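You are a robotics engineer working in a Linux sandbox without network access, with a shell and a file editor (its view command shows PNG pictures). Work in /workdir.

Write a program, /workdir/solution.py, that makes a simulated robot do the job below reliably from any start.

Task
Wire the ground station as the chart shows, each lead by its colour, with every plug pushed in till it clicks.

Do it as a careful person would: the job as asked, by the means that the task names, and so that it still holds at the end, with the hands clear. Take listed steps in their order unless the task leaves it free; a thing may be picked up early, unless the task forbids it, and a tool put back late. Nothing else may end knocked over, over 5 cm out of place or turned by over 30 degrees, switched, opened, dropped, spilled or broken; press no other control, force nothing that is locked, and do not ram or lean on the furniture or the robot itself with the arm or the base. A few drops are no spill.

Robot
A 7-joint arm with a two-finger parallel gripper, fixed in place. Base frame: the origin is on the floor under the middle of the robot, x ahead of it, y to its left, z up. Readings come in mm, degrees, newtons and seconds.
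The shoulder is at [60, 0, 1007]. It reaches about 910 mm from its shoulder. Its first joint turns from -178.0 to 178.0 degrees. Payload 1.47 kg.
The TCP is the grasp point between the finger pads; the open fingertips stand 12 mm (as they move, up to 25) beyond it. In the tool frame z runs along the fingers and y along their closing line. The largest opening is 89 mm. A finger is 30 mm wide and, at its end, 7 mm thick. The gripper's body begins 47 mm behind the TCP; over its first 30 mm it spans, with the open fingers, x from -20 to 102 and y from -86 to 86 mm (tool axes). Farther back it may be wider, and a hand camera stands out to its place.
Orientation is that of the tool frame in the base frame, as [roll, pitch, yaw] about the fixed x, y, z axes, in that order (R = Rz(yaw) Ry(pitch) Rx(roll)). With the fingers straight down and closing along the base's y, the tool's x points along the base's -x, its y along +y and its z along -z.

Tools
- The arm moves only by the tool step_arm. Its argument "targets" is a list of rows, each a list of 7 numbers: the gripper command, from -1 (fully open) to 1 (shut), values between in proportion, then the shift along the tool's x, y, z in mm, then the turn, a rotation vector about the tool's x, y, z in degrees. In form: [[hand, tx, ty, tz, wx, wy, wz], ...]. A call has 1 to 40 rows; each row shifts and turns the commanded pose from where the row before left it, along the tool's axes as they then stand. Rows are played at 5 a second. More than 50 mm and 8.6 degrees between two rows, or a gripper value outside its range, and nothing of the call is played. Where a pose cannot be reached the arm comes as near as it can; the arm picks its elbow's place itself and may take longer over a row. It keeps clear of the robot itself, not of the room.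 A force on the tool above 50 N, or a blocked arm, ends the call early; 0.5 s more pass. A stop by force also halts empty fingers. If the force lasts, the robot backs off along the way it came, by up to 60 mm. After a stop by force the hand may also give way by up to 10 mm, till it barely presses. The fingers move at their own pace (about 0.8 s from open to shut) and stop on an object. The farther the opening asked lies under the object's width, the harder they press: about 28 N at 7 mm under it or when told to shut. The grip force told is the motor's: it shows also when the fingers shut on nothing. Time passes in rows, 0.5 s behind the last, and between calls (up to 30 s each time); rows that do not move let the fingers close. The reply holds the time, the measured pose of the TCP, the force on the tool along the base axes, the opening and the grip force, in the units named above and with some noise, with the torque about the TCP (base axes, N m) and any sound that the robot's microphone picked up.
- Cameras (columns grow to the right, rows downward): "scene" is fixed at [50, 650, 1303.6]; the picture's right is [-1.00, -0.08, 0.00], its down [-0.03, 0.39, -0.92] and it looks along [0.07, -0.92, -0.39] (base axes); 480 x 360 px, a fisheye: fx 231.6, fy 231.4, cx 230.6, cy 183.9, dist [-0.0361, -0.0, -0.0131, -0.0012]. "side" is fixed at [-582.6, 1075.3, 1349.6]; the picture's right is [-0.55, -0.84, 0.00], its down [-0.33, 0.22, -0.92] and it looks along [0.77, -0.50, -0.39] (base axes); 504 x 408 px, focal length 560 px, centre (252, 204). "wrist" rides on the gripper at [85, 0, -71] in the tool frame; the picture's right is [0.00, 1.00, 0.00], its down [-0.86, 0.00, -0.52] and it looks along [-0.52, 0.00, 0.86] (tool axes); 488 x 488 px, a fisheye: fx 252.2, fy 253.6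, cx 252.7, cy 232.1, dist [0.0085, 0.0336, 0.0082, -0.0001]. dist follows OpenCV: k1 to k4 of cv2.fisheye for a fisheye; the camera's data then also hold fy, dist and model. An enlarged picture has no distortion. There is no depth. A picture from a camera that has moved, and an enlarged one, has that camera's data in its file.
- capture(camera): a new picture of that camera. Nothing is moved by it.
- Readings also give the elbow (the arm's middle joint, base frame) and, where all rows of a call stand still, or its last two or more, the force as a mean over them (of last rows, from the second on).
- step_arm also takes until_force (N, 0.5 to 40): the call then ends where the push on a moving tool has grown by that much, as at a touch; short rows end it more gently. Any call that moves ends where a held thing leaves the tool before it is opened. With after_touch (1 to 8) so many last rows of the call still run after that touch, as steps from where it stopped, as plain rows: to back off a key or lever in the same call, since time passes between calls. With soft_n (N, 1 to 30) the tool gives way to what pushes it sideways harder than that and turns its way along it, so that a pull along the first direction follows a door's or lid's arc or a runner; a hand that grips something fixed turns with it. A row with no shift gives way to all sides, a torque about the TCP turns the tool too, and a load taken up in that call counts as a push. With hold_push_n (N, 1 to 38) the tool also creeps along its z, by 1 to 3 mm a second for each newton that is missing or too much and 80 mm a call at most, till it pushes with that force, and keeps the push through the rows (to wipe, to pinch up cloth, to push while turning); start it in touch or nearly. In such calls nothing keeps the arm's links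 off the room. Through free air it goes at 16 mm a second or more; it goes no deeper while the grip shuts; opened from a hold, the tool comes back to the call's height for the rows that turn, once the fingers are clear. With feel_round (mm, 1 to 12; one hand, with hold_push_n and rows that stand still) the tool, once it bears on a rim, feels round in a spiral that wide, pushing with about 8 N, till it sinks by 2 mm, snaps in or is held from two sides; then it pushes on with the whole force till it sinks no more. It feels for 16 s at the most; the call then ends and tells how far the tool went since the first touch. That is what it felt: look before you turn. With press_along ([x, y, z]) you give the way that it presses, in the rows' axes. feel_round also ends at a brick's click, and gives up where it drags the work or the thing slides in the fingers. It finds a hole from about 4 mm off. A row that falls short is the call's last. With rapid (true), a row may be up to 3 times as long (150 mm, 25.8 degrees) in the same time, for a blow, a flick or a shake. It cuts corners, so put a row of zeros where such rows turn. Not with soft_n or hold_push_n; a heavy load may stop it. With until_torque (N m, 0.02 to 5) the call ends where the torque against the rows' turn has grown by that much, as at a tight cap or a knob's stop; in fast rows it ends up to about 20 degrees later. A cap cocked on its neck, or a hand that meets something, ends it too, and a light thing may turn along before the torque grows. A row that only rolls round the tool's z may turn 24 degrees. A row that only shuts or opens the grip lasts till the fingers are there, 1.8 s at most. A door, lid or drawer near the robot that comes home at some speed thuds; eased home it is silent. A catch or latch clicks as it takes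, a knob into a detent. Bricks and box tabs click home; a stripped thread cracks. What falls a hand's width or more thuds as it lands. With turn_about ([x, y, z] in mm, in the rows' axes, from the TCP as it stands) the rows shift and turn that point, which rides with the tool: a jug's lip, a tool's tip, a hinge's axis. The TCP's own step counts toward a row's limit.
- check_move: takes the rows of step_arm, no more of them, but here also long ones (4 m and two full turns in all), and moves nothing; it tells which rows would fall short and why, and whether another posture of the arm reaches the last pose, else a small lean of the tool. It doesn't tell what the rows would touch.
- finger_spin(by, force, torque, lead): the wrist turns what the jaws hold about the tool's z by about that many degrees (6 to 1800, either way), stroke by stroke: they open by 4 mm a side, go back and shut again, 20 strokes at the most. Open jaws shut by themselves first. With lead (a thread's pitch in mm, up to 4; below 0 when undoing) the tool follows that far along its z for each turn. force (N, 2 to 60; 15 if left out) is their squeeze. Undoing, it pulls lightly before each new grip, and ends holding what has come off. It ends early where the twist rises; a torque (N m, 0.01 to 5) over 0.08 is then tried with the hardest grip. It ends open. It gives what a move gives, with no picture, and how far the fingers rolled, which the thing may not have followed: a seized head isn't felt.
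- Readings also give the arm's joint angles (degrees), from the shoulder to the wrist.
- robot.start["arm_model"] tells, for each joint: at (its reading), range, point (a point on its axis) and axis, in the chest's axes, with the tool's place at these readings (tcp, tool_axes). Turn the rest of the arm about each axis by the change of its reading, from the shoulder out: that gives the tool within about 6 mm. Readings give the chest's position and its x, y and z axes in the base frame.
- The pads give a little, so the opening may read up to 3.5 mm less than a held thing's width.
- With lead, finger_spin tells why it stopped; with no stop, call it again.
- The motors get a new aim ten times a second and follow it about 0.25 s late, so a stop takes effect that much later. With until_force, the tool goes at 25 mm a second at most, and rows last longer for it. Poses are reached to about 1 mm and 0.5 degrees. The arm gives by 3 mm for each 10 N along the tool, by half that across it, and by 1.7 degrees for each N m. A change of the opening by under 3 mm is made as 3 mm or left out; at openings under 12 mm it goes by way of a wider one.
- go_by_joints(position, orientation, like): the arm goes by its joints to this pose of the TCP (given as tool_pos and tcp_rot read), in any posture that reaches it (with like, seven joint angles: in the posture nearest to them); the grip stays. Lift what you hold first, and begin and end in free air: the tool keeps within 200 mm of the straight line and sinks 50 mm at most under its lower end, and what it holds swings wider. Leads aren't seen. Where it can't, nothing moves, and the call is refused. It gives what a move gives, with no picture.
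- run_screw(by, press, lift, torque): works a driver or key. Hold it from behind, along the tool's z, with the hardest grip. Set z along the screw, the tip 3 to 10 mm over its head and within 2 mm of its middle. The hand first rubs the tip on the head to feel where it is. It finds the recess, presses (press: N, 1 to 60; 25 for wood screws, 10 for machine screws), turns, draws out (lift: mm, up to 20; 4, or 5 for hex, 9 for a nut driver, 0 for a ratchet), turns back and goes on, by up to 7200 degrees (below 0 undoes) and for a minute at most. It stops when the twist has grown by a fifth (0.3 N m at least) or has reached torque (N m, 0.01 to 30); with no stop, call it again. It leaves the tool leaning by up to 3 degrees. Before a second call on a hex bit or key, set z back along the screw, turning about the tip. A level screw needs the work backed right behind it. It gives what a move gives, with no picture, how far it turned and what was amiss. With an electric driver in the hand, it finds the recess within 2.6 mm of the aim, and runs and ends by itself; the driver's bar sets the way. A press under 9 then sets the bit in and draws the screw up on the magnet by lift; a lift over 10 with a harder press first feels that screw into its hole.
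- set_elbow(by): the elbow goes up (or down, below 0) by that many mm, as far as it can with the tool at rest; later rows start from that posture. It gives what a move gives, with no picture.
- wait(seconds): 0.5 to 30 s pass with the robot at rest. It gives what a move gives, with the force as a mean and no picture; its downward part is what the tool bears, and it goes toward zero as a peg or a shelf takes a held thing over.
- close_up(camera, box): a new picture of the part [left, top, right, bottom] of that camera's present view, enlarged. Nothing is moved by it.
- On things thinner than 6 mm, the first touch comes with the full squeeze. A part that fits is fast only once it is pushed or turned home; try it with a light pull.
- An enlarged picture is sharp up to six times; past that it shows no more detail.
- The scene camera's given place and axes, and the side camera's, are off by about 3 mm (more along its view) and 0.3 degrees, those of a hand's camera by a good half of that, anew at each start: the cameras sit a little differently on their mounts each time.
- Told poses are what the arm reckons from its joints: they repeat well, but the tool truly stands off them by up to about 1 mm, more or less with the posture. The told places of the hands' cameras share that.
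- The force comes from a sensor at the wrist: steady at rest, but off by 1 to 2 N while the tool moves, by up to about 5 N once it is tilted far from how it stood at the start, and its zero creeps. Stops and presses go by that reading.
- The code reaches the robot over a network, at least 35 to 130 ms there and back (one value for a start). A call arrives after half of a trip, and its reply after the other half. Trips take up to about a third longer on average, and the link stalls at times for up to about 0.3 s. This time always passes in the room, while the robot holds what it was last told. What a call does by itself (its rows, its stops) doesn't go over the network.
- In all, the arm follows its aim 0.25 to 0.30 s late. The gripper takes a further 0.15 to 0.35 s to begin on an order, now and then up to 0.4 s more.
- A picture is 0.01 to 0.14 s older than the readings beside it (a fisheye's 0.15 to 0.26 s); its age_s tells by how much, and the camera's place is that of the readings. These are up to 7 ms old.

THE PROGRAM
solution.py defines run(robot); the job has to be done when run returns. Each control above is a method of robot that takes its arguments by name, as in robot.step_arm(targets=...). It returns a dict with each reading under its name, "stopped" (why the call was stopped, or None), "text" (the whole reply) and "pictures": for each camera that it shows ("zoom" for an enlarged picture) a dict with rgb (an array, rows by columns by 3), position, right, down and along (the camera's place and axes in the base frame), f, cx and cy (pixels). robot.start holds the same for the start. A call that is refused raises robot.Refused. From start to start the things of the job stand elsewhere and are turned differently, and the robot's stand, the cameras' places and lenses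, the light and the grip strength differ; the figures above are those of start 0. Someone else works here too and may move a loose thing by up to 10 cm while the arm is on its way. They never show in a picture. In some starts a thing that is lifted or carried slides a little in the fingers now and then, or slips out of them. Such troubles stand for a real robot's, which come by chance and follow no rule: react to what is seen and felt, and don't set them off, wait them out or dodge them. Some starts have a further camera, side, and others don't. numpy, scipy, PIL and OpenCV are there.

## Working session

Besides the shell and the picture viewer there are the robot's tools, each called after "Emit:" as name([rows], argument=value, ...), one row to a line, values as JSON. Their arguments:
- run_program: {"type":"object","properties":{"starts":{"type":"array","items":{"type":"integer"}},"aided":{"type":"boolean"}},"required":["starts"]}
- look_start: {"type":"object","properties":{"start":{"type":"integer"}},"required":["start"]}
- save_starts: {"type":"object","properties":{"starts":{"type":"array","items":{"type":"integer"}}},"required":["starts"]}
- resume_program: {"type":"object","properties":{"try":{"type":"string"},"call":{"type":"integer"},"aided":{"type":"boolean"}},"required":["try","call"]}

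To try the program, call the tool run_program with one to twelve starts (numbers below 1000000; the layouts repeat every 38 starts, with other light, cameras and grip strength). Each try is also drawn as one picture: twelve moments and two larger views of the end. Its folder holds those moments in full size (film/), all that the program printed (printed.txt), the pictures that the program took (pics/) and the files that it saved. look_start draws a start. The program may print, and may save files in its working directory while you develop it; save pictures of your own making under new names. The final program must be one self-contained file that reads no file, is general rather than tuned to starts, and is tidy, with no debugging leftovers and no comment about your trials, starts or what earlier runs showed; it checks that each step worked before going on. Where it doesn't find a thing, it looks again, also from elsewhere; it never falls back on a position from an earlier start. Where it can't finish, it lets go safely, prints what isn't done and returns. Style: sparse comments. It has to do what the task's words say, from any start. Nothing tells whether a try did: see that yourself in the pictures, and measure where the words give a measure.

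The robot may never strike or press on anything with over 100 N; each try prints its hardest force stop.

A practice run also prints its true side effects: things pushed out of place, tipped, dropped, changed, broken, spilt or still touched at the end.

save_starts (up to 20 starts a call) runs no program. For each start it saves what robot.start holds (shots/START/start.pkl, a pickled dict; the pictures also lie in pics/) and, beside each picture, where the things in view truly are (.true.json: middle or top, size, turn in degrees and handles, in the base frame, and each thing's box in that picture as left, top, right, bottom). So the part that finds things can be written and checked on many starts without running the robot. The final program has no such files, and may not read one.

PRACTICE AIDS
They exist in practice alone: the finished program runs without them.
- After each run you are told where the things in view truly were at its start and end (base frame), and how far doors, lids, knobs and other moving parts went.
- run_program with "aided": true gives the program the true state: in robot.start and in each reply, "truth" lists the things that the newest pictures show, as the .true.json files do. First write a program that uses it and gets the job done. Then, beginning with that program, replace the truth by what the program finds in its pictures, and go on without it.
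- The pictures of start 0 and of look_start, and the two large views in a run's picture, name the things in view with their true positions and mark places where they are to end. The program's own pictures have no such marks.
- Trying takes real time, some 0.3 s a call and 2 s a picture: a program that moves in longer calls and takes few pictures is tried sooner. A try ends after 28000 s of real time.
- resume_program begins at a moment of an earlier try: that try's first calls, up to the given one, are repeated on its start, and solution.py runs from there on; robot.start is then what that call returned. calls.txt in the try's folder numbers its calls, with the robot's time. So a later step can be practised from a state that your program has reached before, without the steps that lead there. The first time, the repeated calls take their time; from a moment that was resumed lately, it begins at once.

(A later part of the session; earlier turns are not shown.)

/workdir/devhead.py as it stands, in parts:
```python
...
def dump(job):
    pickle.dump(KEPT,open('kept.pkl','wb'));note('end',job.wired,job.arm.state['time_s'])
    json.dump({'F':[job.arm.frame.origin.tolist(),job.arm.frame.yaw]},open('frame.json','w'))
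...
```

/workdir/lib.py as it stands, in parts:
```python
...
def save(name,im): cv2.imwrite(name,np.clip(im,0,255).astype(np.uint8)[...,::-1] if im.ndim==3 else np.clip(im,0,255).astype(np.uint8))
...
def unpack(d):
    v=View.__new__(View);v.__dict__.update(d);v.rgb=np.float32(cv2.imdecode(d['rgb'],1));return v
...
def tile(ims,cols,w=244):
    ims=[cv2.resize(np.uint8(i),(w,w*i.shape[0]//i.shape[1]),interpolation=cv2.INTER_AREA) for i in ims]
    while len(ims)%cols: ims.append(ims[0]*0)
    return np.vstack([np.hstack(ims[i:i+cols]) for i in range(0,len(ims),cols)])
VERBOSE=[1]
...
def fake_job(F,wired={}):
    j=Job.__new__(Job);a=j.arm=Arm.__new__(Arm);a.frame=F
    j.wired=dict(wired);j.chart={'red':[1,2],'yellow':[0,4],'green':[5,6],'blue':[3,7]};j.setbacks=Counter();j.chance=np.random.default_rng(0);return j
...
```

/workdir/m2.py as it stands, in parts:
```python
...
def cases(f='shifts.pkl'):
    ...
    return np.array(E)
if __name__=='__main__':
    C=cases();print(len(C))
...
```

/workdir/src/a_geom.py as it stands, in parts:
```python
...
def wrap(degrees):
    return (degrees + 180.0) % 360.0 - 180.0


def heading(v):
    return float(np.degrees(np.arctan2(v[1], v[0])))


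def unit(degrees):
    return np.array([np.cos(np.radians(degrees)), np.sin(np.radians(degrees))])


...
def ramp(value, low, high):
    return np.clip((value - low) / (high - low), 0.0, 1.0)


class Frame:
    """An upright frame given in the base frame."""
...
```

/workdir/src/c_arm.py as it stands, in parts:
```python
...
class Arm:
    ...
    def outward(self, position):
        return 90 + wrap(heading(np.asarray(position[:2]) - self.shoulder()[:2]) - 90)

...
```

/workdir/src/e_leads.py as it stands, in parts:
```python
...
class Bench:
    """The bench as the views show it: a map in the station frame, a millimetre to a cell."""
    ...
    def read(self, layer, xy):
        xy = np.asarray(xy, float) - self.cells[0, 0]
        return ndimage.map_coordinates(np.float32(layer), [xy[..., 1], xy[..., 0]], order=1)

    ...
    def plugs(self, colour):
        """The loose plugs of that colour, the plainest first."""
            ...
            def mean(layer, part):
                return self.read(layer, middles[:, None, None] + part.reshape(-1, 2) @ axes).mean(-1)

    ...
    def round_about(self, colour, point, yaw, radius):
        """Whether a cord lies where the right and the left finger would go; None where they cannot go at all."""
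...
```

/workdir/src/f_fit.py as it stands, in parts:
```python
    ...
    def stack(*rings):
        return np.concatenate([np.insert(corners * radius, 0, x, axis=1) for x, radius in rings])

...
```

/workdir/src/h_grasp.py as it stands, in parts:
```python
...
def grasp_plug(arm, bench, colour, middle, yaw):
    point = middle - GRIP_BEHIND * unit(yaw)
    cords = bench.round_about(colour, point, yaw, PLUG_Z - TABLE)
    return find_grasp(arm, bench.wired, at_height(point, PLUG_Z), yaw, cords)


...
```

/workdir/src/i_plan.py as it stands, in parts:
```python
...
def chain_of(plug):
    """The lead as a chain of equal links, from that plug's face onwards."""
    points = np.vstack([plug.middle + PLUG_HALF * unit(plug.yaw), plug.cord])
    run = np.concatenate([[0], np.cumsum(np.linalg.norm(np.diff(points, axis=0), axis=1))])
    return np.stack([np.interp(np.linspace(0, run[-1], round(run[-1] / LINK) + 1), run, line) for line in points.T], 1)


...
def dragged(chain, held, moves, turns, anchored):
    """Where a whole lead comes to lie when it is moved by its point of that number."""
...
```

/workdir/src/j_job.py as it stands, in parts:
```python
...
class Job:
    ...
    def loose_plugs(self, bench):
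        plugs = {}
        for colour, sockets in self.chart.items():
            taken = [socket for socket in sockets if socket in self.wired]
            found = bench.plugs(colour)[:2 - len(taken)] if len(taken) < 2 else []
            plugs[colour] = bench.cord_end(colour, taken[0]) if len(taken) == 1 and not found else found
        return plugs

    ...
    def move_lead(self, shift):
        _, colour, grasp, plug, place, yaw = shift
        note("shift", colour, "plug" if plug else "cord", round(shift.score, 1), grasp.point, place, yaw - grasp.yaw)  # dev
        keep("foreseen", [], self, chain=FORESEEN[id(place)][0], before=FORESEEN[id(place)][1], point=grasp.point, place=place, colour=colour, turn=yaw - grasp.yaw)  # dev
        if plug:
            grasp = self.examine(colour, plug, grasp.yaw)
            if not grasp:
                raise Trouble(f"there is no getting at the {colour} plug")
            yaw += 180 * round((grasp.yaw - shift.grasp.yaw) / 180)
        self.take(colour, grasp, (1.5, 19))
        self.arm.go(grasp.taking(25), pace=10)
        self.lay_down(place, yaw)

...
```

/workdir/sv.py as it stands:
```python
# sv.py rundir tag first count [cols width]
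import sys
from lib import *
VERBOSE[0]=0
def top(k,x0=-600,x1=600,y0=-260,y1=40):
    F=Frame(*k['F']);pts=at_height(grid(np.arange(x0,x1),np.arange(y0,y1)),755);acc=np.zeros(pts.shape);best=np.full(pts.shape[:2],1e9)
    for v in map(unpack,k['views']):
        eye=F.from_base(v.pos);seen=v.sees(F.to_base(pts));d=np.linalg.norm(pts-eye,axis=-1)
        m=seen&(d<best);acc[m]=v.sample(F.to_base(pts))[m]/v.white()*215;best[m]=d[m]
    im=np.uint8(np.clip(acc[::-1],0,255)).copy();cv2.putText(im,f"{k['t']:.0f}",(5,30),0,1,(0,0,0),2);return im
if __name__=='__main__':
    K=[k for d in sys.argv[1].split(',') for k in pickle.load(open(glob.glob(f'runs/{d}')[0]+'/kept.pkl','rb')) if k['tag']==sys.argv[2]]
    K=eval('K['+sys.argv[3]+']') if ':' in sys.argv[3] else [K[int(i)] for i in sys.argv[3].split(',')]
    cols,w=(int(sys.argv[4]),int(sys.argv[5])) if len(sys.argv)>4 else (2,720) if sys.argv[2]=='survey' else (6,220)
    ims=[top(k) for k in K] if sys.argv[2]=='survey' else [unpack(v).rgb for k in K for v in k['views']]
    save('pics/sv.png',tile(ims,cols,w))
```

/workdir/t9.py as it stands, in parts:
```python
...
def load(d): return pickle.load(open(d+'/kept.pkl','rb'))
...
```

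Emit:
run_program(starts=[93,66,94,76,81,59])

```text
start 93: the program ran to its end; ended at 898 s after 452 calls; force stops 0; side effects: none; picture: runs/016_start93/film.png
truly, at the start (base frame, mm): red lead middle [249.0, 505.0, 754.0]; red plug middle [158.0, 586.0, 756.0], turned 47.0 degrees; red plug middle [336.0, 419.0, 756.0], turned -133.0 degrees; yellow lead middle [354.0, 378.0, 753.0]; yellow plug middle [199.0, 534.0, 756.0], turned 45.0 degrees; yellow plug middle [512.0, 226.0, 756.0], turned -135.0 degrees; green lead middle [642.0, 159.0, 754.0]; green plug middle [564.0, 256.0, 756.0], turned 40.0 degrees; green plug middle [725.0, 66.0, 756.0], turned -140.0 degrees; blue lead middle [629.0, 205.0, 753.0]; blue plug middle [460.0, 365.0, 756.0], turned 46.0 degrees; blue plug middle [793.0, 41.0, 756.0], turned -134.0 degrees; ground station middle [646.0, 414.0, 848.0], turned -45.0 degrees
truly, at the end (base frame, mm): red lead middle [369.0, 376.0, 784.0]; red plug middle [385.0, 453.0, 790.0], turned -45.0 degrees; red plug middle [448.0, 391.0, 790.0], turned -44.0 degrees; yellow lead middle [383.0, 330.0, 769.0]; yellow plug middle [349.0, 491.0, 790.0], turned -44.0 degrees; yellow plug middle [545.0, 298.0, 790.0], turned -45.0 degrees; green lead middle [571.0, 179.0, 783.0]; green plug middle [583.0, 262.0, 790.0], turned -44.0 degrees; green plug middle [653.0, 193.0, 789.0], turned -45.0 degrees; blue lead middle [617.0, 104.0, 753.0]; blue plug middle [508.0, 306.0, 757.0], turned 27.0 degrees; blue plug middle [776.0, -41.0, 757.0], turned -101.0 degrees; ground station middle [647.0, 414.0, 848.0], turned -45.0 degrees; wiring chart middle [769.0, 677.0, 883.0], turned -41.0 degrees
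truly, parts that move: yellow mailer right inner wall turns from 90 (shut) to 0 (open) degrees: -0 at the start, -0 to -0 on the way, -0 at the end
there is no getting at the blue plug
there is no getting at the blue plug
there is no getting at the blue plug
there is no getting at the blue plug
there is no getting at the blue plug
there is no getting at the blue plug
there is no getting at the blue plug
the fingers met something beside the blue lead
there is no getting at the blue plug
there is no getting at the blue plug
the fingers met something beside the blue lead
there is no getting at the blue plug
giving up
Not done: no plug has clicked into sockets [4, 8]

start 66: the program ran to its end; ended at 902 s after 502 calls; force stops 0; side effects: none; picture: runs/016_start66/film.png
truly, at the start (base frame, mm): red lead middle [219.0, 302.0, 754.0]; red plug middle [140.0, 396.0, 756.0], turned 39.0 degrees; red plug middle [294.0, 206.0, 756.0], turned -141.0 degrees; yellow lead middle [358.0, 219.0, 753.0]; yellow plug middle [229.0, 397.0, 756.0], turned 37.0 degrees; yellow plug middle [492.0, 45.0, 756.0], turned -143.0 degrees; green lead middle [699.0, -28.0, 754.0]; green plug middle [584.0, 18.0, 756.0], turned 70.0 degrees; green plug middle [817.0, -69.0, 756.0], turned -110.0 degrees; blue lead middle [475.0, 102.0, 753.0]; blue plug middle [330.0, 284.0, 756.0], turned 38.0 degrees; blue plug middle [615.0, -83.0, 756.0], turned -142.0 degrees; ground station middle [553.0, 314.0, 848.0], turned -45.0 degrees; controller box middle [76.0, 627.0, 759.0], turned -37.0 degrees; wiring chart middle [697.0, 550.0, 883.0], turned -44.0 degrees
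truly, at the end (base frame, mm): red lead middle [276.0, 278.0, 784.0]; red plug middle [292.0, 356.0, 790.0], turned -46.0 degrees; red plug middle [354.0, 293.0, 790.0], turned -45.0 degrees; yellow lead middle [288.0, 234.0, 769.0]; yellow plug middle [257.0, 394.0, 790.0], turned -45.0 degrees; yellow plug middle [451.0, 199.0, 790.0], turned -46.0 degrees; green lead middle [461.0, 73.0, 769.0]; green plug middle [487.0, 162.0, 790.0], turned -45.0 degrees; green plug middle [545.0, 8.0, 757.0], turned -112.0 degrees; blue lead middle [438.0, 82.0, 769.0]; blue plug middle [391.0, 256.0, 790.0], turned -44.0 degrees; blue plug middle [611.0, 34.0, 789.0], turned -47.0 degrees; top plate middle [892.0, -218.0, 767.0], turned -49.0 degrees
truly, parts that move: yellow mailer right inner wall turns from 90 (shut) to 0 (open) degrees: -0 at the start, -0 to -0 on the way, -0 at the end; yellow mailer right wall top turns from 90 (shut) to 0 (open) degrees: -0 at the start, -0 to -0 on the way, -0 at the end; yellow mailer right outer wall turns from 90 (shut) to 0 (open) degrees: -0 at the start, -0 to -0 on the way, -0 at the end
there is no getting at the green lead
there is no getting at the green lead
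there is no getting at the green lead
there is no getting at the green lead
there is no getting at the green lead
there is no getting at the green lead
there is no getting at the green lead
there is no getting at the green lead
there is no getting at the green lead
there is no getting at the green lead
there is no getting at the green lead
there is no getting at the green lead
there is no getting at the green lead
there is no getting at the green lead
there is no getting at the green lead
there is no getting at the green lead
giving up
Not done: no plug has clicked into sockets [7]

start 94: the program ran to its end; ended at 761 s after 415 calls; force stops 0; side effects: none; picture: runs/016_start94/film.png
truly, at the start (base frame, mm): red lead middle [153.0, 429.0, 754.0]; red plug middle [104.0, 541.0, 756.0], turned 24.0 degrees; red plug middle [188.0, 312.0, 756.0], turned -165.0 degrees; yellow lead middle [314.0, 245.0, 754.0]; yellow plug middle [176.0, 408.0, 756.0], turned -154.0 degrees; yellow plug middle [503.0, 145.0, 756.0], turned 75.0 degrees; green lead middle [638.0, -28.0, 754.0]; green plug middle [542.0, 51.0, 756.0], turned 52.0 degrees; green plug middle [738.0, -103.0, 756.0], turned -128.0 degrees; blue lead middle [553.0, -13.0, 753.0]; blue plug middle [371.0, 130.0, 756.0], turned 57.0 degrees; blue plug middle [722.0, -172.0, 756.0], turned -133.0 degrees
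truly, at the end (base frame, mm): red lead middle [316.0, 255.0, 783.0]; red plug middle [337.0, 331.0, 790.0], turned -49.0 degrees; red plug middle [396.0, 265.0, 790.0], turned -47.0 degrees; yellow lead middle [327.0, 211.0, 771.0]; yellow plug middle [304.0, 371.0, 790.0], turned 132.0 degrees; yellow plug middle [487.0, 166.0, 790.0], turned 131.0 degrees; green lead middle [506.0, 46.0, 784.0]; green plug middle [522.0, 128.0, 790.0], turned -48.0 degrees; green plug middle [588.0, 54.0, 790.0], turned -48.0 degrees; blue lead middle [468.0, 51.0, 769.0]; blue plug middle [431.0, 227.0, 790.0], turned -47.0 degrees; blue plug middle [639.0, -7.0, 789.0], turned -50.0 degrees; ground station middle [595.0, 275.0, 848.0], turned -48.0 degrees; top plate middle [857.0, -182.0, 767.0], turned -49.0 degrees; motor arm middle [865.0, -350.0, 767.0], turned 139.0 degrees
truly, parts that move: yellow mailer right inner wall turns from 90 (shut) to 0 (open) degrees: -0 at the start, -0 to -0 on the way, -0 at the end
the arm stopped on its way (stopped in row 4: the held thing left the tool; the commanded pose is now the measured one)
there is no getting at the green lead
there is no getting at the green lead
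All eight plugs have clicked home.

start 76: the program ran to its end; ended at 684 s after 370 calls; force stops 0; side effects: none; picture: runs/016_start76/film.png
truly, at the start (base frame, mm): red lead middle [167.0, 548.0, 754.0]; red plug middle [86.0, 639.0, 756.0], turned 40.0 degrees; red plug middle [244.0, 453.0, 756.0], turned -140.0 degrees; yellow lead middle [321.0, 479.0, 753.0]; yellow plug middle [178.0, 646.0, 756.0], turned 41.0 degrees; yellow plug middle [467.0, 316.0, 756.0], turned -139.0 degrees; green lead middle [622.0, 164.0, 755.0]; green plug middle [563.0, 273.0, 757.0], turned 28.0 degrees; green plug middle [698.0, 65.0, 757.0], turned -140.0 degrees; blue lead middle [563.0, 227.0, 753.0]; blue plug middle [376.0, 365.0, 756.0], turned 53.0 degrees; blue plug middle [746.0, 85.0, 756.0], turned -127.0 degrees
truly, at the end (base frame, mm): red lead middle [300.0, 437.0, 784.0]; red plug middle [316.0, 514.0, 790.0], turned -46.0 degrees; red plug middle [378.0, 452.0, 790.0], turned -44.0 degrees; yellow lead middle [313.0, 392.0, 769.0]; yellow plug middle [281.0, 552.0, 790.0], turned -44.0 degrees; yellow plug middle [475.0, 358.0, 790.0], turned -45.0 degrees; green lead middle [500.0, 239.0, 788.0]; green plug middle [512.0, 321.0, 790.0], turned -40.0 degrees; green plug middle [582.0, 252.0, 790.0], turned -46.0 degrees; blue lead middle [464.0, 242.0, 769.0]; blue plug middle [415.0, 415.0, 790.0], turned -44.0 degrees; blue plug middle [637.0, 194.0, 790.0], turned -47.0 degrees; ground station middle [577.0, 473.0, 848.0], turned -45.0 degrees; top plate middle [892.0, -6.0, 767.0], turned -49.0 degrees
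truly, parts that move: yellow mailer right inner wall turns from 90 (shut) to 0 (open) degrees: -0 at the start, -0 to -0 on the way, -0 at the end
All eight plugs have clicked home.

start 81: the program ran to its end; ended at 1831 s after 973 calls; force stops 0; side effects: none; picture: runs/016_start81/film.png
truly, at the start (base frame, mm): red lead middle [360.0, -209.0, 754.0]; red plug middle [426.0, -106.0, 756.0], turned -34.0 degrees; red plug middle [289.0, -309.0, 756.0], turned 146.0 degrees; yellow lead middle [370.0, -308.0, 753.0]; yellow plug middle [552.0, -185.0, 756.0], turned -55.0 degrees; yellow plug middle [191.0, -436.0, 756.0], turned 125.0 degrees; green lead middle [2.0, -634.0, 754.0]; green plug middle [98.0, -556.0, 756.0], turned -50.0 degrees; green plug middle [-92.0, -717.0, 756.0], turned 130.0 degrees; blue lead middle [42.0, -496.0, 753.0]; blue plug middle [206.0, -332.0, 756.0], turned -46.0 degrees; blue plug middle [-126.0, -656.0, 756.0], turned 134.0 degrees
truly, at the end (base frame, mm): red lead middle [233.0, -350.0, 782.0]; red plug middle [311.0, -365.0, 790.0], turned -136.0 degrees; red plug middle [248.0, -427.0, 790.0], turned -135.0 degrees; yellow lead middle [189.0, -360.0, 769.0]; yellow plug middle [349.0, -330.0, 790.0], turned -135.0 degrees; yellow plug middle [154.0, -523.0, 790.0], turned -136.0 degrees; green lead middle [35.0, -548.0, 784.0]; green plug middle [117.0, -559.0, 790.0], turned -136.0 degrees; green plug middle [45.0, -628.0, 790.0], turned -135.0 degrees; blue lead middle [53.0, -497.0, 761.0]; blue plug middle [205.0, -324.0, 756.0], turned -42.0 degrees; blue plug middle [-13.0, -682.0, 789.0], turned -138.0 degrees; ground station middle [267.0, -625.0, 848.0], turned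 -136.0 degrees
truly, parts that move: yellow mailer right inner wall turns from 90 (shut) to 0 (open) degrees: -0 at the start, -0 to -0 on the way, -0 at the end; yellow mailer right wall top turns from 90 (shut) to 0 (open) degrees: -0 at the start, -0 to -0 on the way, -0 at the end; yellow mailer right outer wall turns from 90 (shut) to 0 (open) degrees: -0 at the start, -0 to -0 on the way, -0 at the end
there is no getting at the green lead
there is no getting at the green lead
there is no getting at the green lead
there is no getting at the green lead
there is no getting at the green lead
the fingers met something beside the blue lead
giving up
Not done: no plug has clicked into sockets [4]

start 59: the program ran to its end; ended at 688 s after 357 calls; force stops 0; side effects: none; picture: runs/016_start59/film.png
truly, at the start (base frame, mm): red lead middle [270.0, 447.0, 754.0]; red plug middle [168.0, 515.0, 756.0], turned 55.0 degrees; red plug middle [368.0, 374.0, 756.0], turned -125.0 degrees; yellow lead middle [423.0, 338.0, 753.0]; yellow plug middle [274.0, 500.0, 756.0], turned 43.0 degrees; yellow plug middle [575.0, 180.0, 756.0], turned -137.0 degrees; green lead middle [647.0, 150.0, 754.0]; green plug middle [565.0, 243.0, 756.0], turned 43.0 degrees; green plug middle [734.0, 60.0, 756.0], turned -137.0 degrees; blue lead middle [678.0, 73.0, 753.0]; blue plug middle [481.0, 197.0, 756.0], turned 57.0 degrees; blue plug middle [872.0, -55.0, 756.0], turned -123.0 degrees; ground station middle [676.0, 405.0, 848.0], turned -49.0 degrees
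truly, at the end (base frame, mm): red lead middle [396.0, 390.0, 784.0]; red plug middle [418.0, 466.0, 790.0], turned -50.0 degrees; red plug middle [475.0, 399.0, 790.0], turned -49.0 degrees; yellow lead middle [408.0, 344.0, 769.0]; yellow plug middle [387.0, 507.0, 790.0], turned -49.0 degrees; yellow plug middle [566.0, 299.0, 790.0], turned -50.0 degrees; green lead middle [580.0, 178.0, 785.0]; green plug middle [599.0, 258.0, 790.0], turned -49.0 degrees; green plug middle [664.0, 184.0, 790.0], turned -50.0 degrees; blue lead middle [545.0, 182.0, 770.0]; blue plug middle [510.0, 360.0, 789.0], turned -48.0 degrees; blue plug middle [713.0, 121.0, 790.0], turned -50.0 degrees; ground station middle [676.0, 405.0, 848.0], turned -49.0 degrees; top plate middle [963.0, -76.0, 767.0], turned -49.0 degrees
truly, parts that move: yellow mailer right inner wall turns from 90 (shut) to 0 (open) degrees: -0 at the start, -0 to -0 on the way, -0 at the end; yellow mailer right wall top turns from 90 (shut) to 0 (open) degrees: -0 at the start, -0 to -0 on the way, -0 at the end
All eight plugs have clicked home.
```

```bash
cd /workdir && python3 lg.py 016 | sed 's/there is no getting at the/NOGET/g' | cut -c1-2200
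```

```text
016_start59 | R2@44 shiftY:plug>[-13.5,-82.2] (98,-83) | R2@88 (-182,-115) felt[0.5,-6.7,0.3] snap17 | R1@176 (-282,-150) snap7 | G5@236 (58,-52 r-8 d3.7) snap13 | G6@303 shiftG:plug>[234.2,-112.5] (216,-79 d1.5) | G6@346 (224,-113) snap10 | Y4@414 (-10,-82) snap13 | Y0@478 (-339,-108) snap14 | B3@541 (37,-141) snap8 | B7@616 (303,-63 r8 d3.7) snap9 end 8 687.9
016_start66 | R2@43 shiftY:plug>[-6,-92.4] (140,-92) | G5@91 shiftB:plug>[-19.6,-135] (-132,-48 r-22 d-0.4) | R2@136 (-111,-119) snap9 | R1@206 (-288,-112) snap6 | G5@262 shiftG:cord>[298.1,-95.6] (356,4 d1.5) | G5@298 shiftG:plug>[67.7,-73.2] (182,-73 d1.5) | G5@342 (68,-73) snap7 | G6@410 !!NOGET green lead | G6@423 !!NOGET green lead | G6@434 !!NOGET green lead | G6@446 !!NOGET green lead | B3@458 (-27,-136) snap12 | B7@534 (306,-115) snap14 | Y4@598 (-5,-92) snap14 | Y0@671 (-338,-18 r-8 d3.7) snap14 | G6@737 shiftG:cord>[124.2,-103.4] (144,-103 d1.5) | G6@772 !!NOGET green lead | G6@784 !!NOGET green lead | G6@796 !!NOGET green lead | G6@808 !!NOGET green lead | G6@819 !!NOGET green lead | G6@833 !!NOGET green lead | G6@844 !!NOGET green lead | G6@854 !!NOGET green lead | G6@866 !!NOGET green lead | G6@879 !!NOGET green lead | G6@889 !!NOGET green lead | G6@902 !!NOGET green lead end 7 901.8
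016_start76 | R2@40 (-226,-108) snap9 | R1@113 (-288,-106) snap13 | G5@179 shiftG:plug>[477.6,-102] (368,-63) | G5@219 shiftG:cord>[294.5,-128.9] (351,-108 d1.5) | G5@259 shiftG:cord>[185.7,-91.2] (294,-130 d1.5) | G5@298 (90,-105) snap13 | G6@366 (212,-125) snap16 | B3@427 (-60,-77) snap16 | B7@494 (303,-52 r15 d1.7) snap13 | Y4@556 (26,-52 r8 d3.7) snap8 | Y0@612 (-342,-24) snap14 end 8 684.2
016_start81 | G5@43 shiftY:plug>[-5.6,-75.3] (-88,-56 r22 d-0.4) | G5@86 shiftB:plug>[-272.5,-112] (-158,-112) | R2@129 shiftB:plug>[219.1,-98.3] (182,-113) | R2@168 (-243,-71) snap13 | R1@242 (-290,-111) snap7 | G5@308 shiftG:plug>[48,-78.3] (78,-36 r-22 d-0.4) | G5@346 (48,-78 d1.5) snap16 | G6@420 !!NOGET green lead | G6@434 !!NOGET green lead | G6@444 !!NOGET green lead | G6@459 !!NOGET green lead | Y4@470 (-6,-78) snap17 | Y0@539 shiftY:plug>[-372.5,-60.2] (-330,-25 r8 p-8 d1.6) | Y0@578 (-350,-60) snap14 | B7@648 shiftB:cord>[66.4,-110.9] (29,-97 d1.5) | B3@687 shiftB:cord>[-27.1,-139.6] (53,-110 d1.5) | B7@730 shiftB:cord>[46.2,-81.6] (16,-134 d1.5) | G6@770 !!NOGET green lead | B7@783 shiftB:cord>[-51.9,-89.2] (-42,-72 d1.5) | B3@821 shiftB:cord>[-100.6,-73] (-63,-87 d1.5) | G6@859 (230,-99) snap10 | B7@922 shiftB:cord>[60.6,-105.5] (30,-80 d1.5) | B7@960 (189,-114) snap10 | B3@1023 shiftB:cord>[37.8,-97.7] (58,-132 d1.5) | B3@1061 shiftB:cord>[24,-90.1] (34,-107 d1.5) | B3@1098 shiftB:cord>[23.2,-87.1] (33,-104 d1.5) | B3@1136 shiftB:cord>[21.6,-85.2] (32,-102 d1.5) | B3@1174 shiftB:cord>[-129.6,-117] !!the fingers met something beside the blue lead | B3@1204 shiftB:cord>[21.8,-87.1] (32,-104 d1.5) | B3@1239 shiftB:cord>[27.6,-81.2] (31,-101 d1.5) | B3@1276 shiftB:cord>[22.9,-86.5] (33,-104 d1.5) | B3@1313 shiftB:cord>[27.8,-80.7] (31,-100 d1.5) | B3@1350 shiftB:cord>[51.4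,-90.2] (61,-108 d1.5) | B3@1388 shiftB:cord>[-131.5,-118.1] (-116,-105 d1.5) | B3@1427 shiftB:cord>[23.8,-91.6] (27,-111 d1.5) | B3@1464 shiftB:cord>[61.6,-123.9] (58,-104 d1.5) | B3@1502 shiftB:cord>[29.1,-103.3] (33,-123 d1.5) | B3@1541 shiftB:cord>[51.6,-94.2] (62,-112 d1.5) | B3@1580 shiftB:cord>[61.2,-126.5] (58,-107 d1.5) | B3@1618 shiftB:cord>[10.2,-104] (7,-124 d1.5) | B3@1654 shiftB:cord>[26.6,-91.7] (37,-109 d1.5) | B3@1691 shiftB:cord>[54.2,-92.7] (64,-110 d1.5) | B3@1729 shiftB:cord>[33.5,-85.8] (37,-106 d1.5) | B3@1767 shiftB:cord>[23.5,-87.4] (34,-105 d1.5) | B3@1806 shiftB:cord>[-131.1,-116] (-116,-103 d1.5) end 7 1831.4
016_start93 | R2@41 (-230,-74 d1.5) snap11 | R1@114 (-296,-85 d1.5) snap22 | G5@184 shiftY:plug>[-6.1,-73.3] (29,-88) | G5@227 shiftG:plug>[69.9,-88.6] (58,-36 r15 d1.7) | G5@272 (71,-91) snap15 | G6@349 (212,-116) snap13 | Y4@417 (-5,-74) snap17 | Y0@485 (-338,-92) snap6 | B3@546 shiftB:plug>[405,-94.6] (358,-25 r8 p-8 d1.6) | B3@586 shiftB:plug>[-66.7,-72.1] !!NOGET blue plug | B3@611 shiftB:plug>[-66.7,-72.1] !!NOGET blue plug | B3@636 shiftB:plug>[-67.2,-71.1] !!NOGET blue plug | B3@664 shiftB:plug>[-66.7,-72.1] !!NOGET blue plug | B3@689 shiftB:plug>[-67.7,-71.1] !!NOGET blue plug | B3@715 shiftB:plug>[-68.2,-71.1] !!NOGET blue plug | B3@742 shiftB:plug>[-66.7,-71.6] !!NOGET blue plug | B3@770 shiftB:cord>[112.1,-76.2] !!the fingers met something beside the blue lead | B3@806 shiftB:plug>[-68.2,-71.1] !!NOGET blue plug | B3@828 shiftB:plug>[-66.7,-72.1] !!NOGET blue plug | B3@854 shiftB:cord>[112.4,-76.7] !!the fingers met something beside the blue lead | B3@889 shiftB:plug>[-68.2,-71.1] !!NOGET blue plug end 6 897.6
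016_start94 | R2@44 shiftY:cord>[-94.7,-70.8] (-55,-71 d1.5) | R2@85 (-304,-137) snap13 | R1@163 shiftR:cord>[-227.3,-116.3] (-231,-97 d1.5) | R1@197 (-296,-120) snap17 | G5@264 shiftG:plug>[124.2,-129.9] (140,-56 r-22 d-0.4) !!SLIP | G5@300 (129,-110) snap10 | G6@370 !!NOGET green lead | G6@381 !!NOGET green lead | G6@392 shiftG:cord>[199.3,-98.2] (196,-78 d1.5) | G6@428 (227,-108 d1.5) snap11 | B3@490 (-37,-124) snap7 | B7@556 (306,-87) snap14 | Y4@617 (10,-83) snap18 | Y0@688 (-350,-72) snap14 end 8 761.0
```

```bash
cd /workdir && python3 - <<'EOF'
from sv import *
ims=[]
for d,ii in (('016_start66',[0,1,2,5,6,7,15,16]),('016_start93',[8,9,16,17]),('016_start94',[2,6]),('016_start81',[0,1,2,3,7,14])):
    K=[k for k in pickle.load(open(f'runs/{d}/kept.pkl','rb')) if k['tag']=='survey']
    for i in ii:
        im=top(K[i],y0=-220);cv2.putText(im,f'{d[-2:]}:{i}',(1000,250),0,1,(255,255,255),2);ims.append(im)
save('pics/sv.png',tile(ims,2,780))
EOF
```

```text
(no output)
```

View /workdir/pics/sv.png

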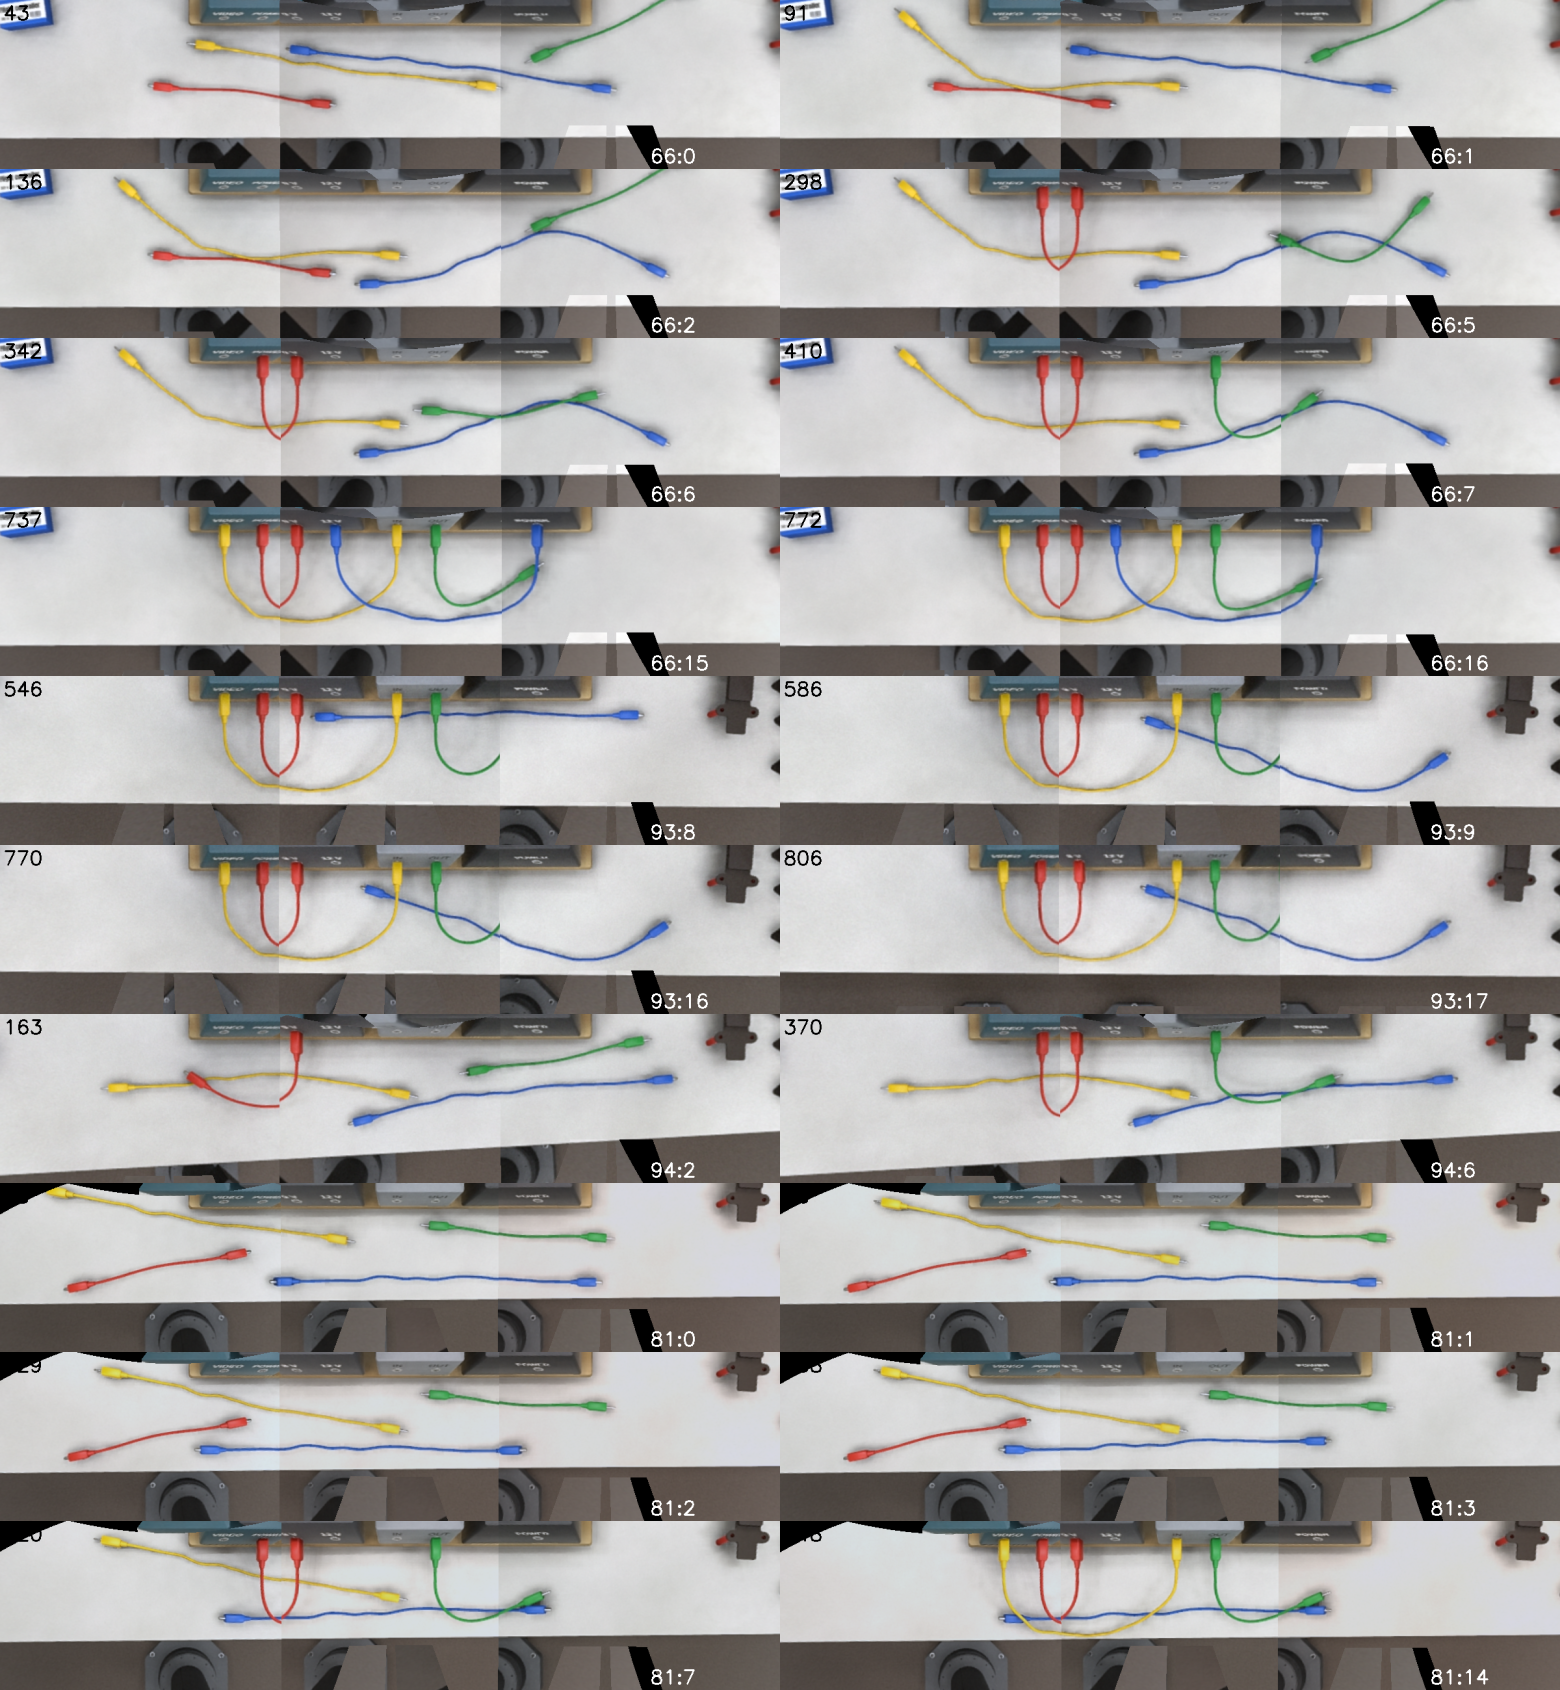

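```bash
cd /workdir && cat > fs.py <<'EOF'
# fs.py run:idx,..  draw foreseen chain over the next survey
from sv import *
ims=[]
for spec in sys.argv[1:]:
    d,ii=spec.split(':')
    A=pickle.load(open(glob.glob(f'runs/{d}')[0]+'/kept.pkl','rb'))
    S=[i for i,k in enumerate(A) if k['tag']=='foreseen']
    for n in (range(len(S)) if not ii else map(int,ii.split(','))):
        k=A[S[n]];nx=[q for q in A[S[n]:] if q['tag']=='survey']
        if not nx: continue
        x0=int(np.clip(k['before'][:,0].mean()-350,-700,0));im=top(nx[0],x0,x0+700,-200,30);f=lambda p:np.int32((np.atleast_2d(p)-[x0,29])*[1,-1])
        cv2.polylines(im,[f(k['before'])],False,(120,120,120),1);cv2.polylines(im,[f(k['chain'])],False,(255,0,255),1)
        cv2.arrowedLine(im,tuple(f(k['point'][:2])[0].tolist()),tuple(f(k['place'])[0].tolist()),(0,0,0),1)
        cv2.putText(im,f"{d[-2:]}:{n} t{k['turn']:.0f}",(480,220),0,0.8,(255,255,255),2);ims.append(im)
save('pics/sv.png',tile(ims,3,520))
EOF
python3 fs.py 016_start66: 016_start76: 016_start94: 016_start81:5,6,7,8,9,10,11,12,13,16,21
python3 - <<'EOF'
from lib import *
VERBOSE[0]=0
for d,i,c in (('016_start66',7,'green'),('016_start94',6,'green'),('016_start94',2,'red'),('016_start81',7,'green'),('016_start93',9,'blue')):
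    k=[k for k in pickle.load(open(f'runs/{d}/kept.pkl','rb')) if k['tag']=='survey'][i];F=Frame(*k['F']);j=fake_job(F,k['wired'])
    b=Bench([unpack(v) for v in k['views']],F,j.wired);p=j.loose_plugs(b)[c][0]
    pt=p.middle-4.5*unit(p.yaw);g=grasp_plug(j.arm,b,c,*p[:2])
    print(d,p.middle,wrap(p.yaw),p.seen,b.round_about(c,pt,p.yaw,6.5),g and g.__dict__,j.arm.outward(pt),len(chain_of(p)))
EOF
```

```text
016_start66 [211.5 -58. ] 36.0 True [np.True_, np.False_] None 48.035941738081874 18
016_start94 [239.  -63.5] 20.0 True [np.True_, np.False_] None 44.406647898020964 18
016_start94 [-299.   -61.5] 148.0 True [np.True_, np.True_] {'point': array([-295.18,  -63.88,  756.5 ]), 'yaw': np.float64(148.0), 'roll': 0, 'pitch': -8, 'firm': False, 'depth': np.float64(-0.5933711617579448)} 110.80609410370835 18
016_start81 [221.5 -79.5] 22.0 True None None 36.0584251919249 18
016_start93 [413.  -90.5] 34.0 True [np.False_, np.False_] {'point': array([409.27, -93.02, 756.5 ]), 'yaw': np.float64(34.0), 'roll': 0, 'pitch': -8, 'firm': True, 'depth': np.float64(3.9508529145758384)} 41.44362274059313 34
```

View /workdir/pics/sv.png

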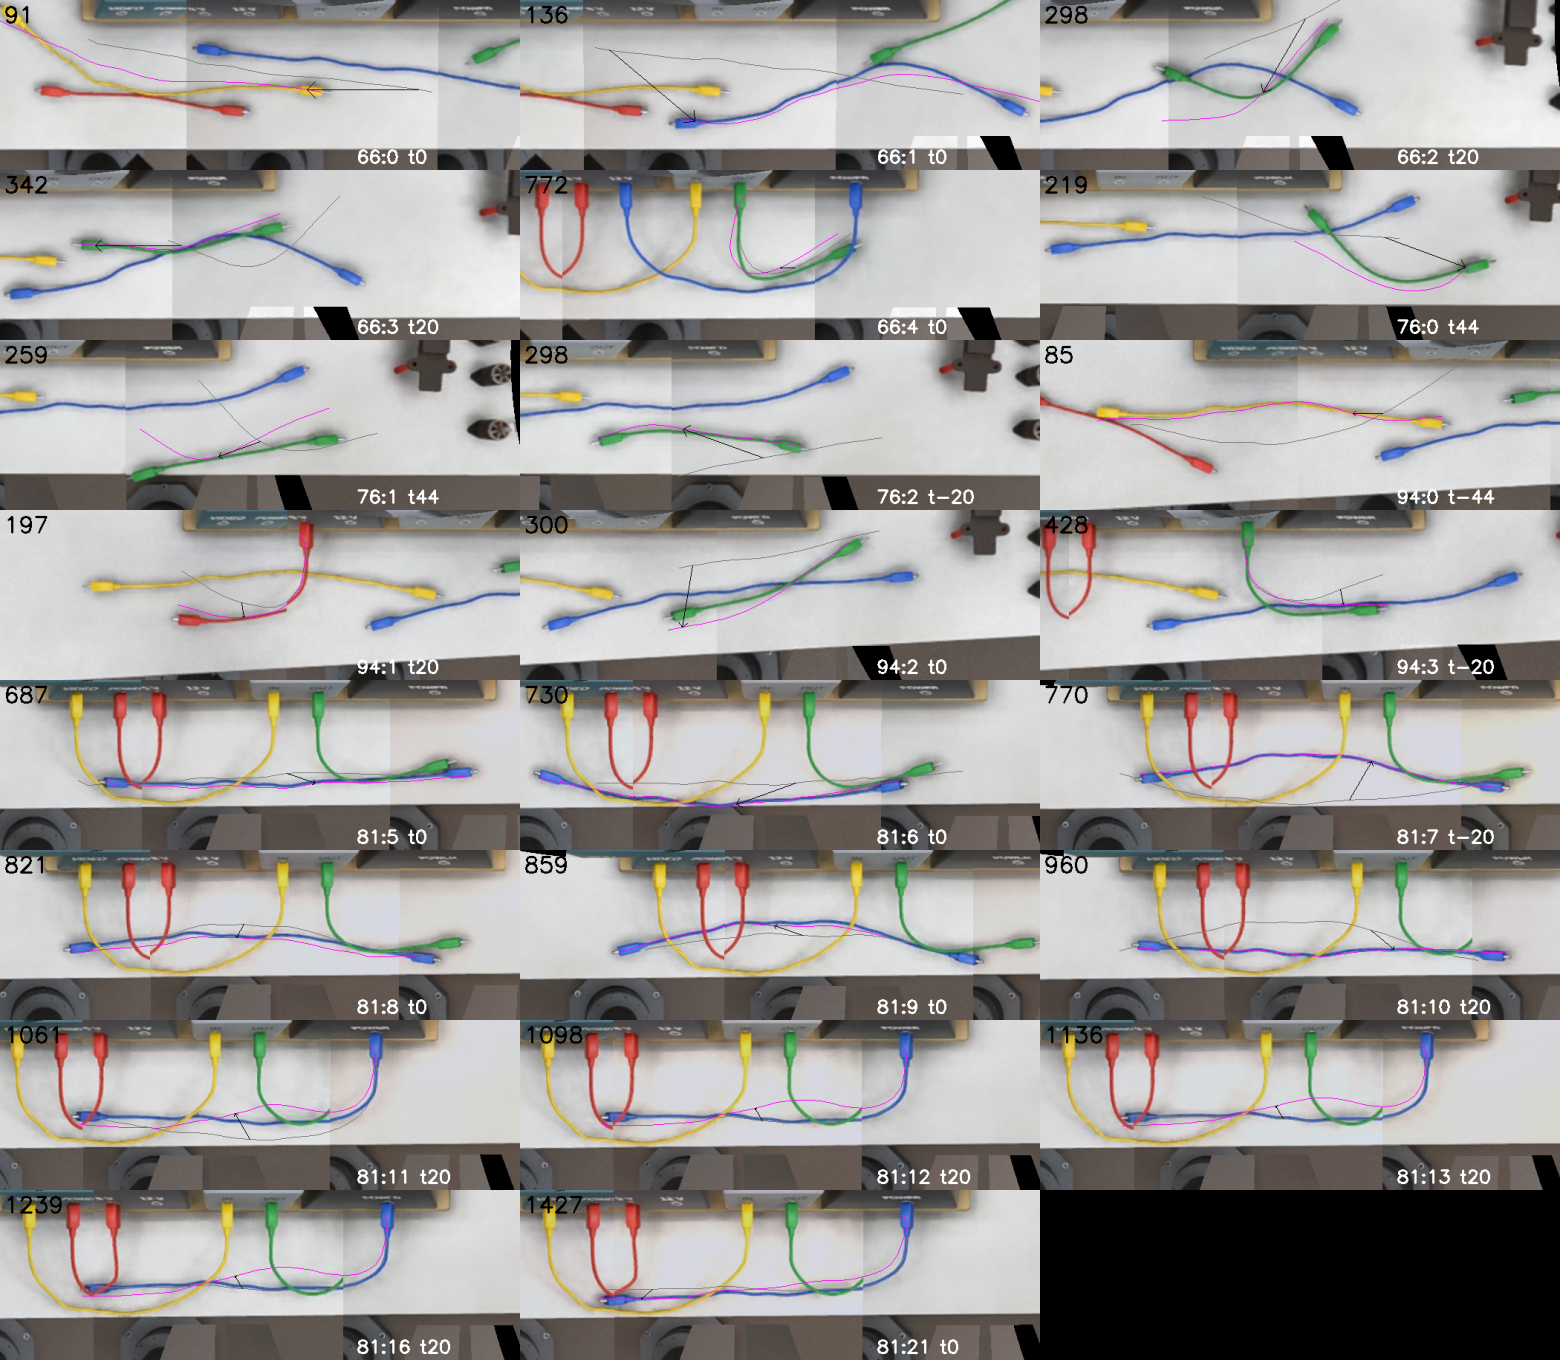

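```bash
cd /workdir && cat > m3.py <<'EOF'
# dataset from 'foreseen' records
from lib import *
import sys,os
VERBOSE[0]=0
out='cases.pkl'
if os.path.exists(out): C=pickle.load(open(out,'rb'))
else:
    from m2 import cases
    C=[dict(line=c[0],pt=c[1],mv=c[2],turn=c[3],anc=c[4],after=c[5],name=c[6]['run'][5:],lift=30) for c in cases()]
for d in sorted(glob.glob('runs/'+sys.argv[1]+'*')):
    A=pickle.load(open(d+'/kept.pkl','rb'));L=open(d+'/log.txt').read().split('\nshift ')[1:]
    for n,i in enumerate([i for i,k in enumerate(A) if k['tag']=='foreseen']):
        k=A[i];nx=[q for q in A[i:] if q['tag']=='survey']
        if not nx or 'TROUBLE' in L[n].split('\nstep')[0] or (d.endswith('016_start81') and n>12): continue
        q=nx[0];b=Bench([unpack(v) for v in q['views']],Frame(*q['F']),q['wired']);P=b.plugs(k['colour'])
        if not P: continue
        after=max([chain_of(p) for p in P],key=len);line=k['before'];anc=k['colour'] in q['wired'].values()
        if abs(len(after)-len(line))>3: continue
        if not anc and (after[0,0]<after[-1,0])!=(line[0,0]<line[-1,0]): after=after[::-1]
        C.append(dict(line=line,pt=k['point'][:2],mv=k['place']-k['point'][:2],turn=k['turn'],anc=anc,after=after,name=f'{d[5:]}:{n}',lift=k.get('lift',30)))
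pickle.dump(C,open(out,'wb'));print(len(C))
EOF
python3 m3.py 016
cat > m4.py <<'EOF'
from lib import *
def dragged2(chain,held,moves,turns,anchored,P):
    n=len(chain);z=np.tile(chain@[1,1j],(len(moves),1));S=P['S']
    ang=lambda z:np.angle(np.diff(z)[:,1:]/np.diff(z)[:,:-1])
    drag=np.ones(n);drag[:3]=P['plug'];drag[-3:]=1e4 if anchored else P['plug']
    if anchored: drag[-3-P['air']:-3]=0.01
    stiff=np.full(n-2,P['K']);stiff[:2]*=30;stiff[-2:]*=30
    b0=ang(z[:1]);sm=ndimage.gaussian_filter1d(b0,2.0,axis=1,mode='nearest');rest=b0-(1-P['set'])*sm
    rest[:,:2]=b0[:,:2];rest[:,-2:]=b0[:,-2:]
    grip=np.abs(np.arange(n)-held)<=1
    lifted=np.where(drag>1e3,1,0.01+ramp(np.abs(np.arange(n)-held)*15.0,P['l0'],P['l1']))
    D=np.diff(np.eye(n+1)[2:],axis=0);below=np.tril(np.ones((n,n-1)),-1)
    z0=z.copy()
    for s in list(range(1,S+1))+[S,0,0]:
        want=np.where(grip&(s>0),z0[:,held:held+1]+(moves@[1,1j])[:,None]*s/S+(z0-z0[:,held:held+1])*np.exp(1j*np.radians(turns)*s/S)[:,None]-z,0)
        links=np.diff(z);J=np.concatenate([np.broadcast_to([1,1j],(len(z),n,2)),below*1j*links[:,None]],2)
        f=drag*lifted if s else drag;slide=np.abs(want).max(1,keepdims=True)*0.5+P['r0']
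        for it in range(P['it']):
            w=np.where(grip&(s>0),1e3,f/(slide+P['eps']));JW=(J.conj()*w[...,None]).transpose(0,2,1)
            K=D.T@(stiff[:,None]*D)
            u=np.linalg.solve((JW@J).real+K*(1+P['visc']),(JW@want[...,None]).real-(((ang(z)-rest)*stiff)@D)[...,None])
            slide=np.abs((J@u)[...,0])
        u=u[...,0];z=np.cumsum(np.hstack([z[:,:1]+u[:,:2]@[[1],[1j]],links*np.exp(1j*u[:,2:])]),1)
        if P['yield']:
            e=ang(z)-rest;rest=rest+e-np.clip(e,-P['yield'],P['yield'])
    return np.stack([z.real,z.imag],-1)
C=pickle.load(open('cases.pkl','rb'))
def pred(c,P):
    held=np.linalg.norm(c['line']-c['pt'],axis=1).argmin()
    if P is None: return dragged(c['line'],held,c['mv'][None],np.array([c['turn']]),c['anc'])[0]
    return dragged2(c['line'],held,c['mv'][None],np.array([c['turn']]),c['anc'],P)[0]
def err(P):
    E=[]
    for c in C:
        q=pred(c,P);a=c['after'];h=lambda l:heading(l[0]-l[2])
        E.append([np.linalg.norm(q[1]-a[1]),np.linalg.norm(q[-2]-a[-2]) if not c['anc'] else 0,np.mean([np.linalg.norm(a-p,axis=1).min() for p in q]),0.3*abs(wrap(h(q)-h(a)))])
    return np.array(E)
def cost(P): return np.sqrt((err(P)**2).mean())
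def draw(P,sel):
    ims=[]
    for c in [C[i] for i in sel]:
        im=np.full((220,700,3),255,np.uint8);x0=c['line'][:,0].mean()-350;f=lambda p:np.int32((np.atleast_2d(p)-[x0,10])*[1,-1])
        for l,col in ((c['line'],(180,180,180)),(c['after'],(0,160,0)),(pred(c,None),(0,0,255)),(pred(c,P),(255,0,0))): cv2.polylines(im,[f(l)],False,col,2)
        cv2.arrowedLine(im,tuple(f(c['pt'])[0].tolist()),tuple(f(c['pt']+c['mv'])[0].tolist()),(0,0,0),1);cv2.rectangle(im,(0,0),(699,219),(0,0,0));cv2.putText(im,c['name'],(5,210),0,0.8,(0,0,0),1);ims.append(im)
    save('pics/sv.png',tile(ims,4,380))
if __name__=='__main__':
    print('viscous',cost(None),err(None).max(0))
    P=dict(S=5,it=2,plug=4,air=5,K=1e4,set=0.3,l0=40,l1=160,eps=0.5,r0=1.0,visc=0.0);P['yield']=0
    G=dict(K=[1e3,2e3,3e3,5e3,7e3,1e4,1.5e4,2e4,3e4,5e4],plug=[1,2,3,4,6,8,12],set=[0,0.15,0.3,0.5,0.7,1],l0=[0,40,80,110],l1=[120,160,200,250],eps=[0.1,0.5,2],r0=[0,0.3,1,3],it=[1,2,3],air=[1,3,5,7],visc=[0,0.3,1,3]);G['yield']=[0,0.05,0.1,0.2]
    for r in range(3):
        for k in G:
            sc=[cost({**P,k:v}) for v in G[k]];P[k]=G[k][int(np.argmin(sc))]
            if r==2: print(k,P[k],np.round(sc,2))
    print(P,cost(P),err(P).max(0));draw(P,np.argsort(-np.maximum(err(P).max(1),err(None).max(1)))[:16])
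EOF
time OMP_NUM_THREADS=1 python3 m4.py
```

```text
53
viscous 10.088334122148844 [62.66 40.43 24.37 14.98]
K 5000.0 [15.21 11.16  9.61  8.96  9.39 10.45 12.01 13.24 15.1  17.83]
plug 4 [12.34 10.39  9.37  8.96  9.1   9.91 12.29]
set 0.15 [8.93 8.92 8.96 9.07 9.23 9.57]
l0 80 [9.78 9.37 8.92 9.24]
l1 160 [9.56 8.92 9.37 9.99]
eps 0.1 [ 8.92  9.13 10.42]
r0 0 [ 8.92  9.05  9.58 10.65]
it 2 [9.47 8.92 9.66]
air 7 [8.93 8.93 8.92 8.92]
visc 0 [ 8.92  8.98  9.22 10.06]
yield 0 [8.92 9.73 8.97 8.96]
{'S': 5, 'it': 2, 'plug': 4, 'air': 7, 'K': 5000.0, 'set': 0.15, 'l0': 80, 'l1': 160, 'eps': 0.1, 'r0': 0, 'visc': 0, 'yield': 0} 8.920964527973728 [45.93 28.82 22.53  7.84]
real	0m14.820s
user	0m14.758s
sys	0m0.056s
```

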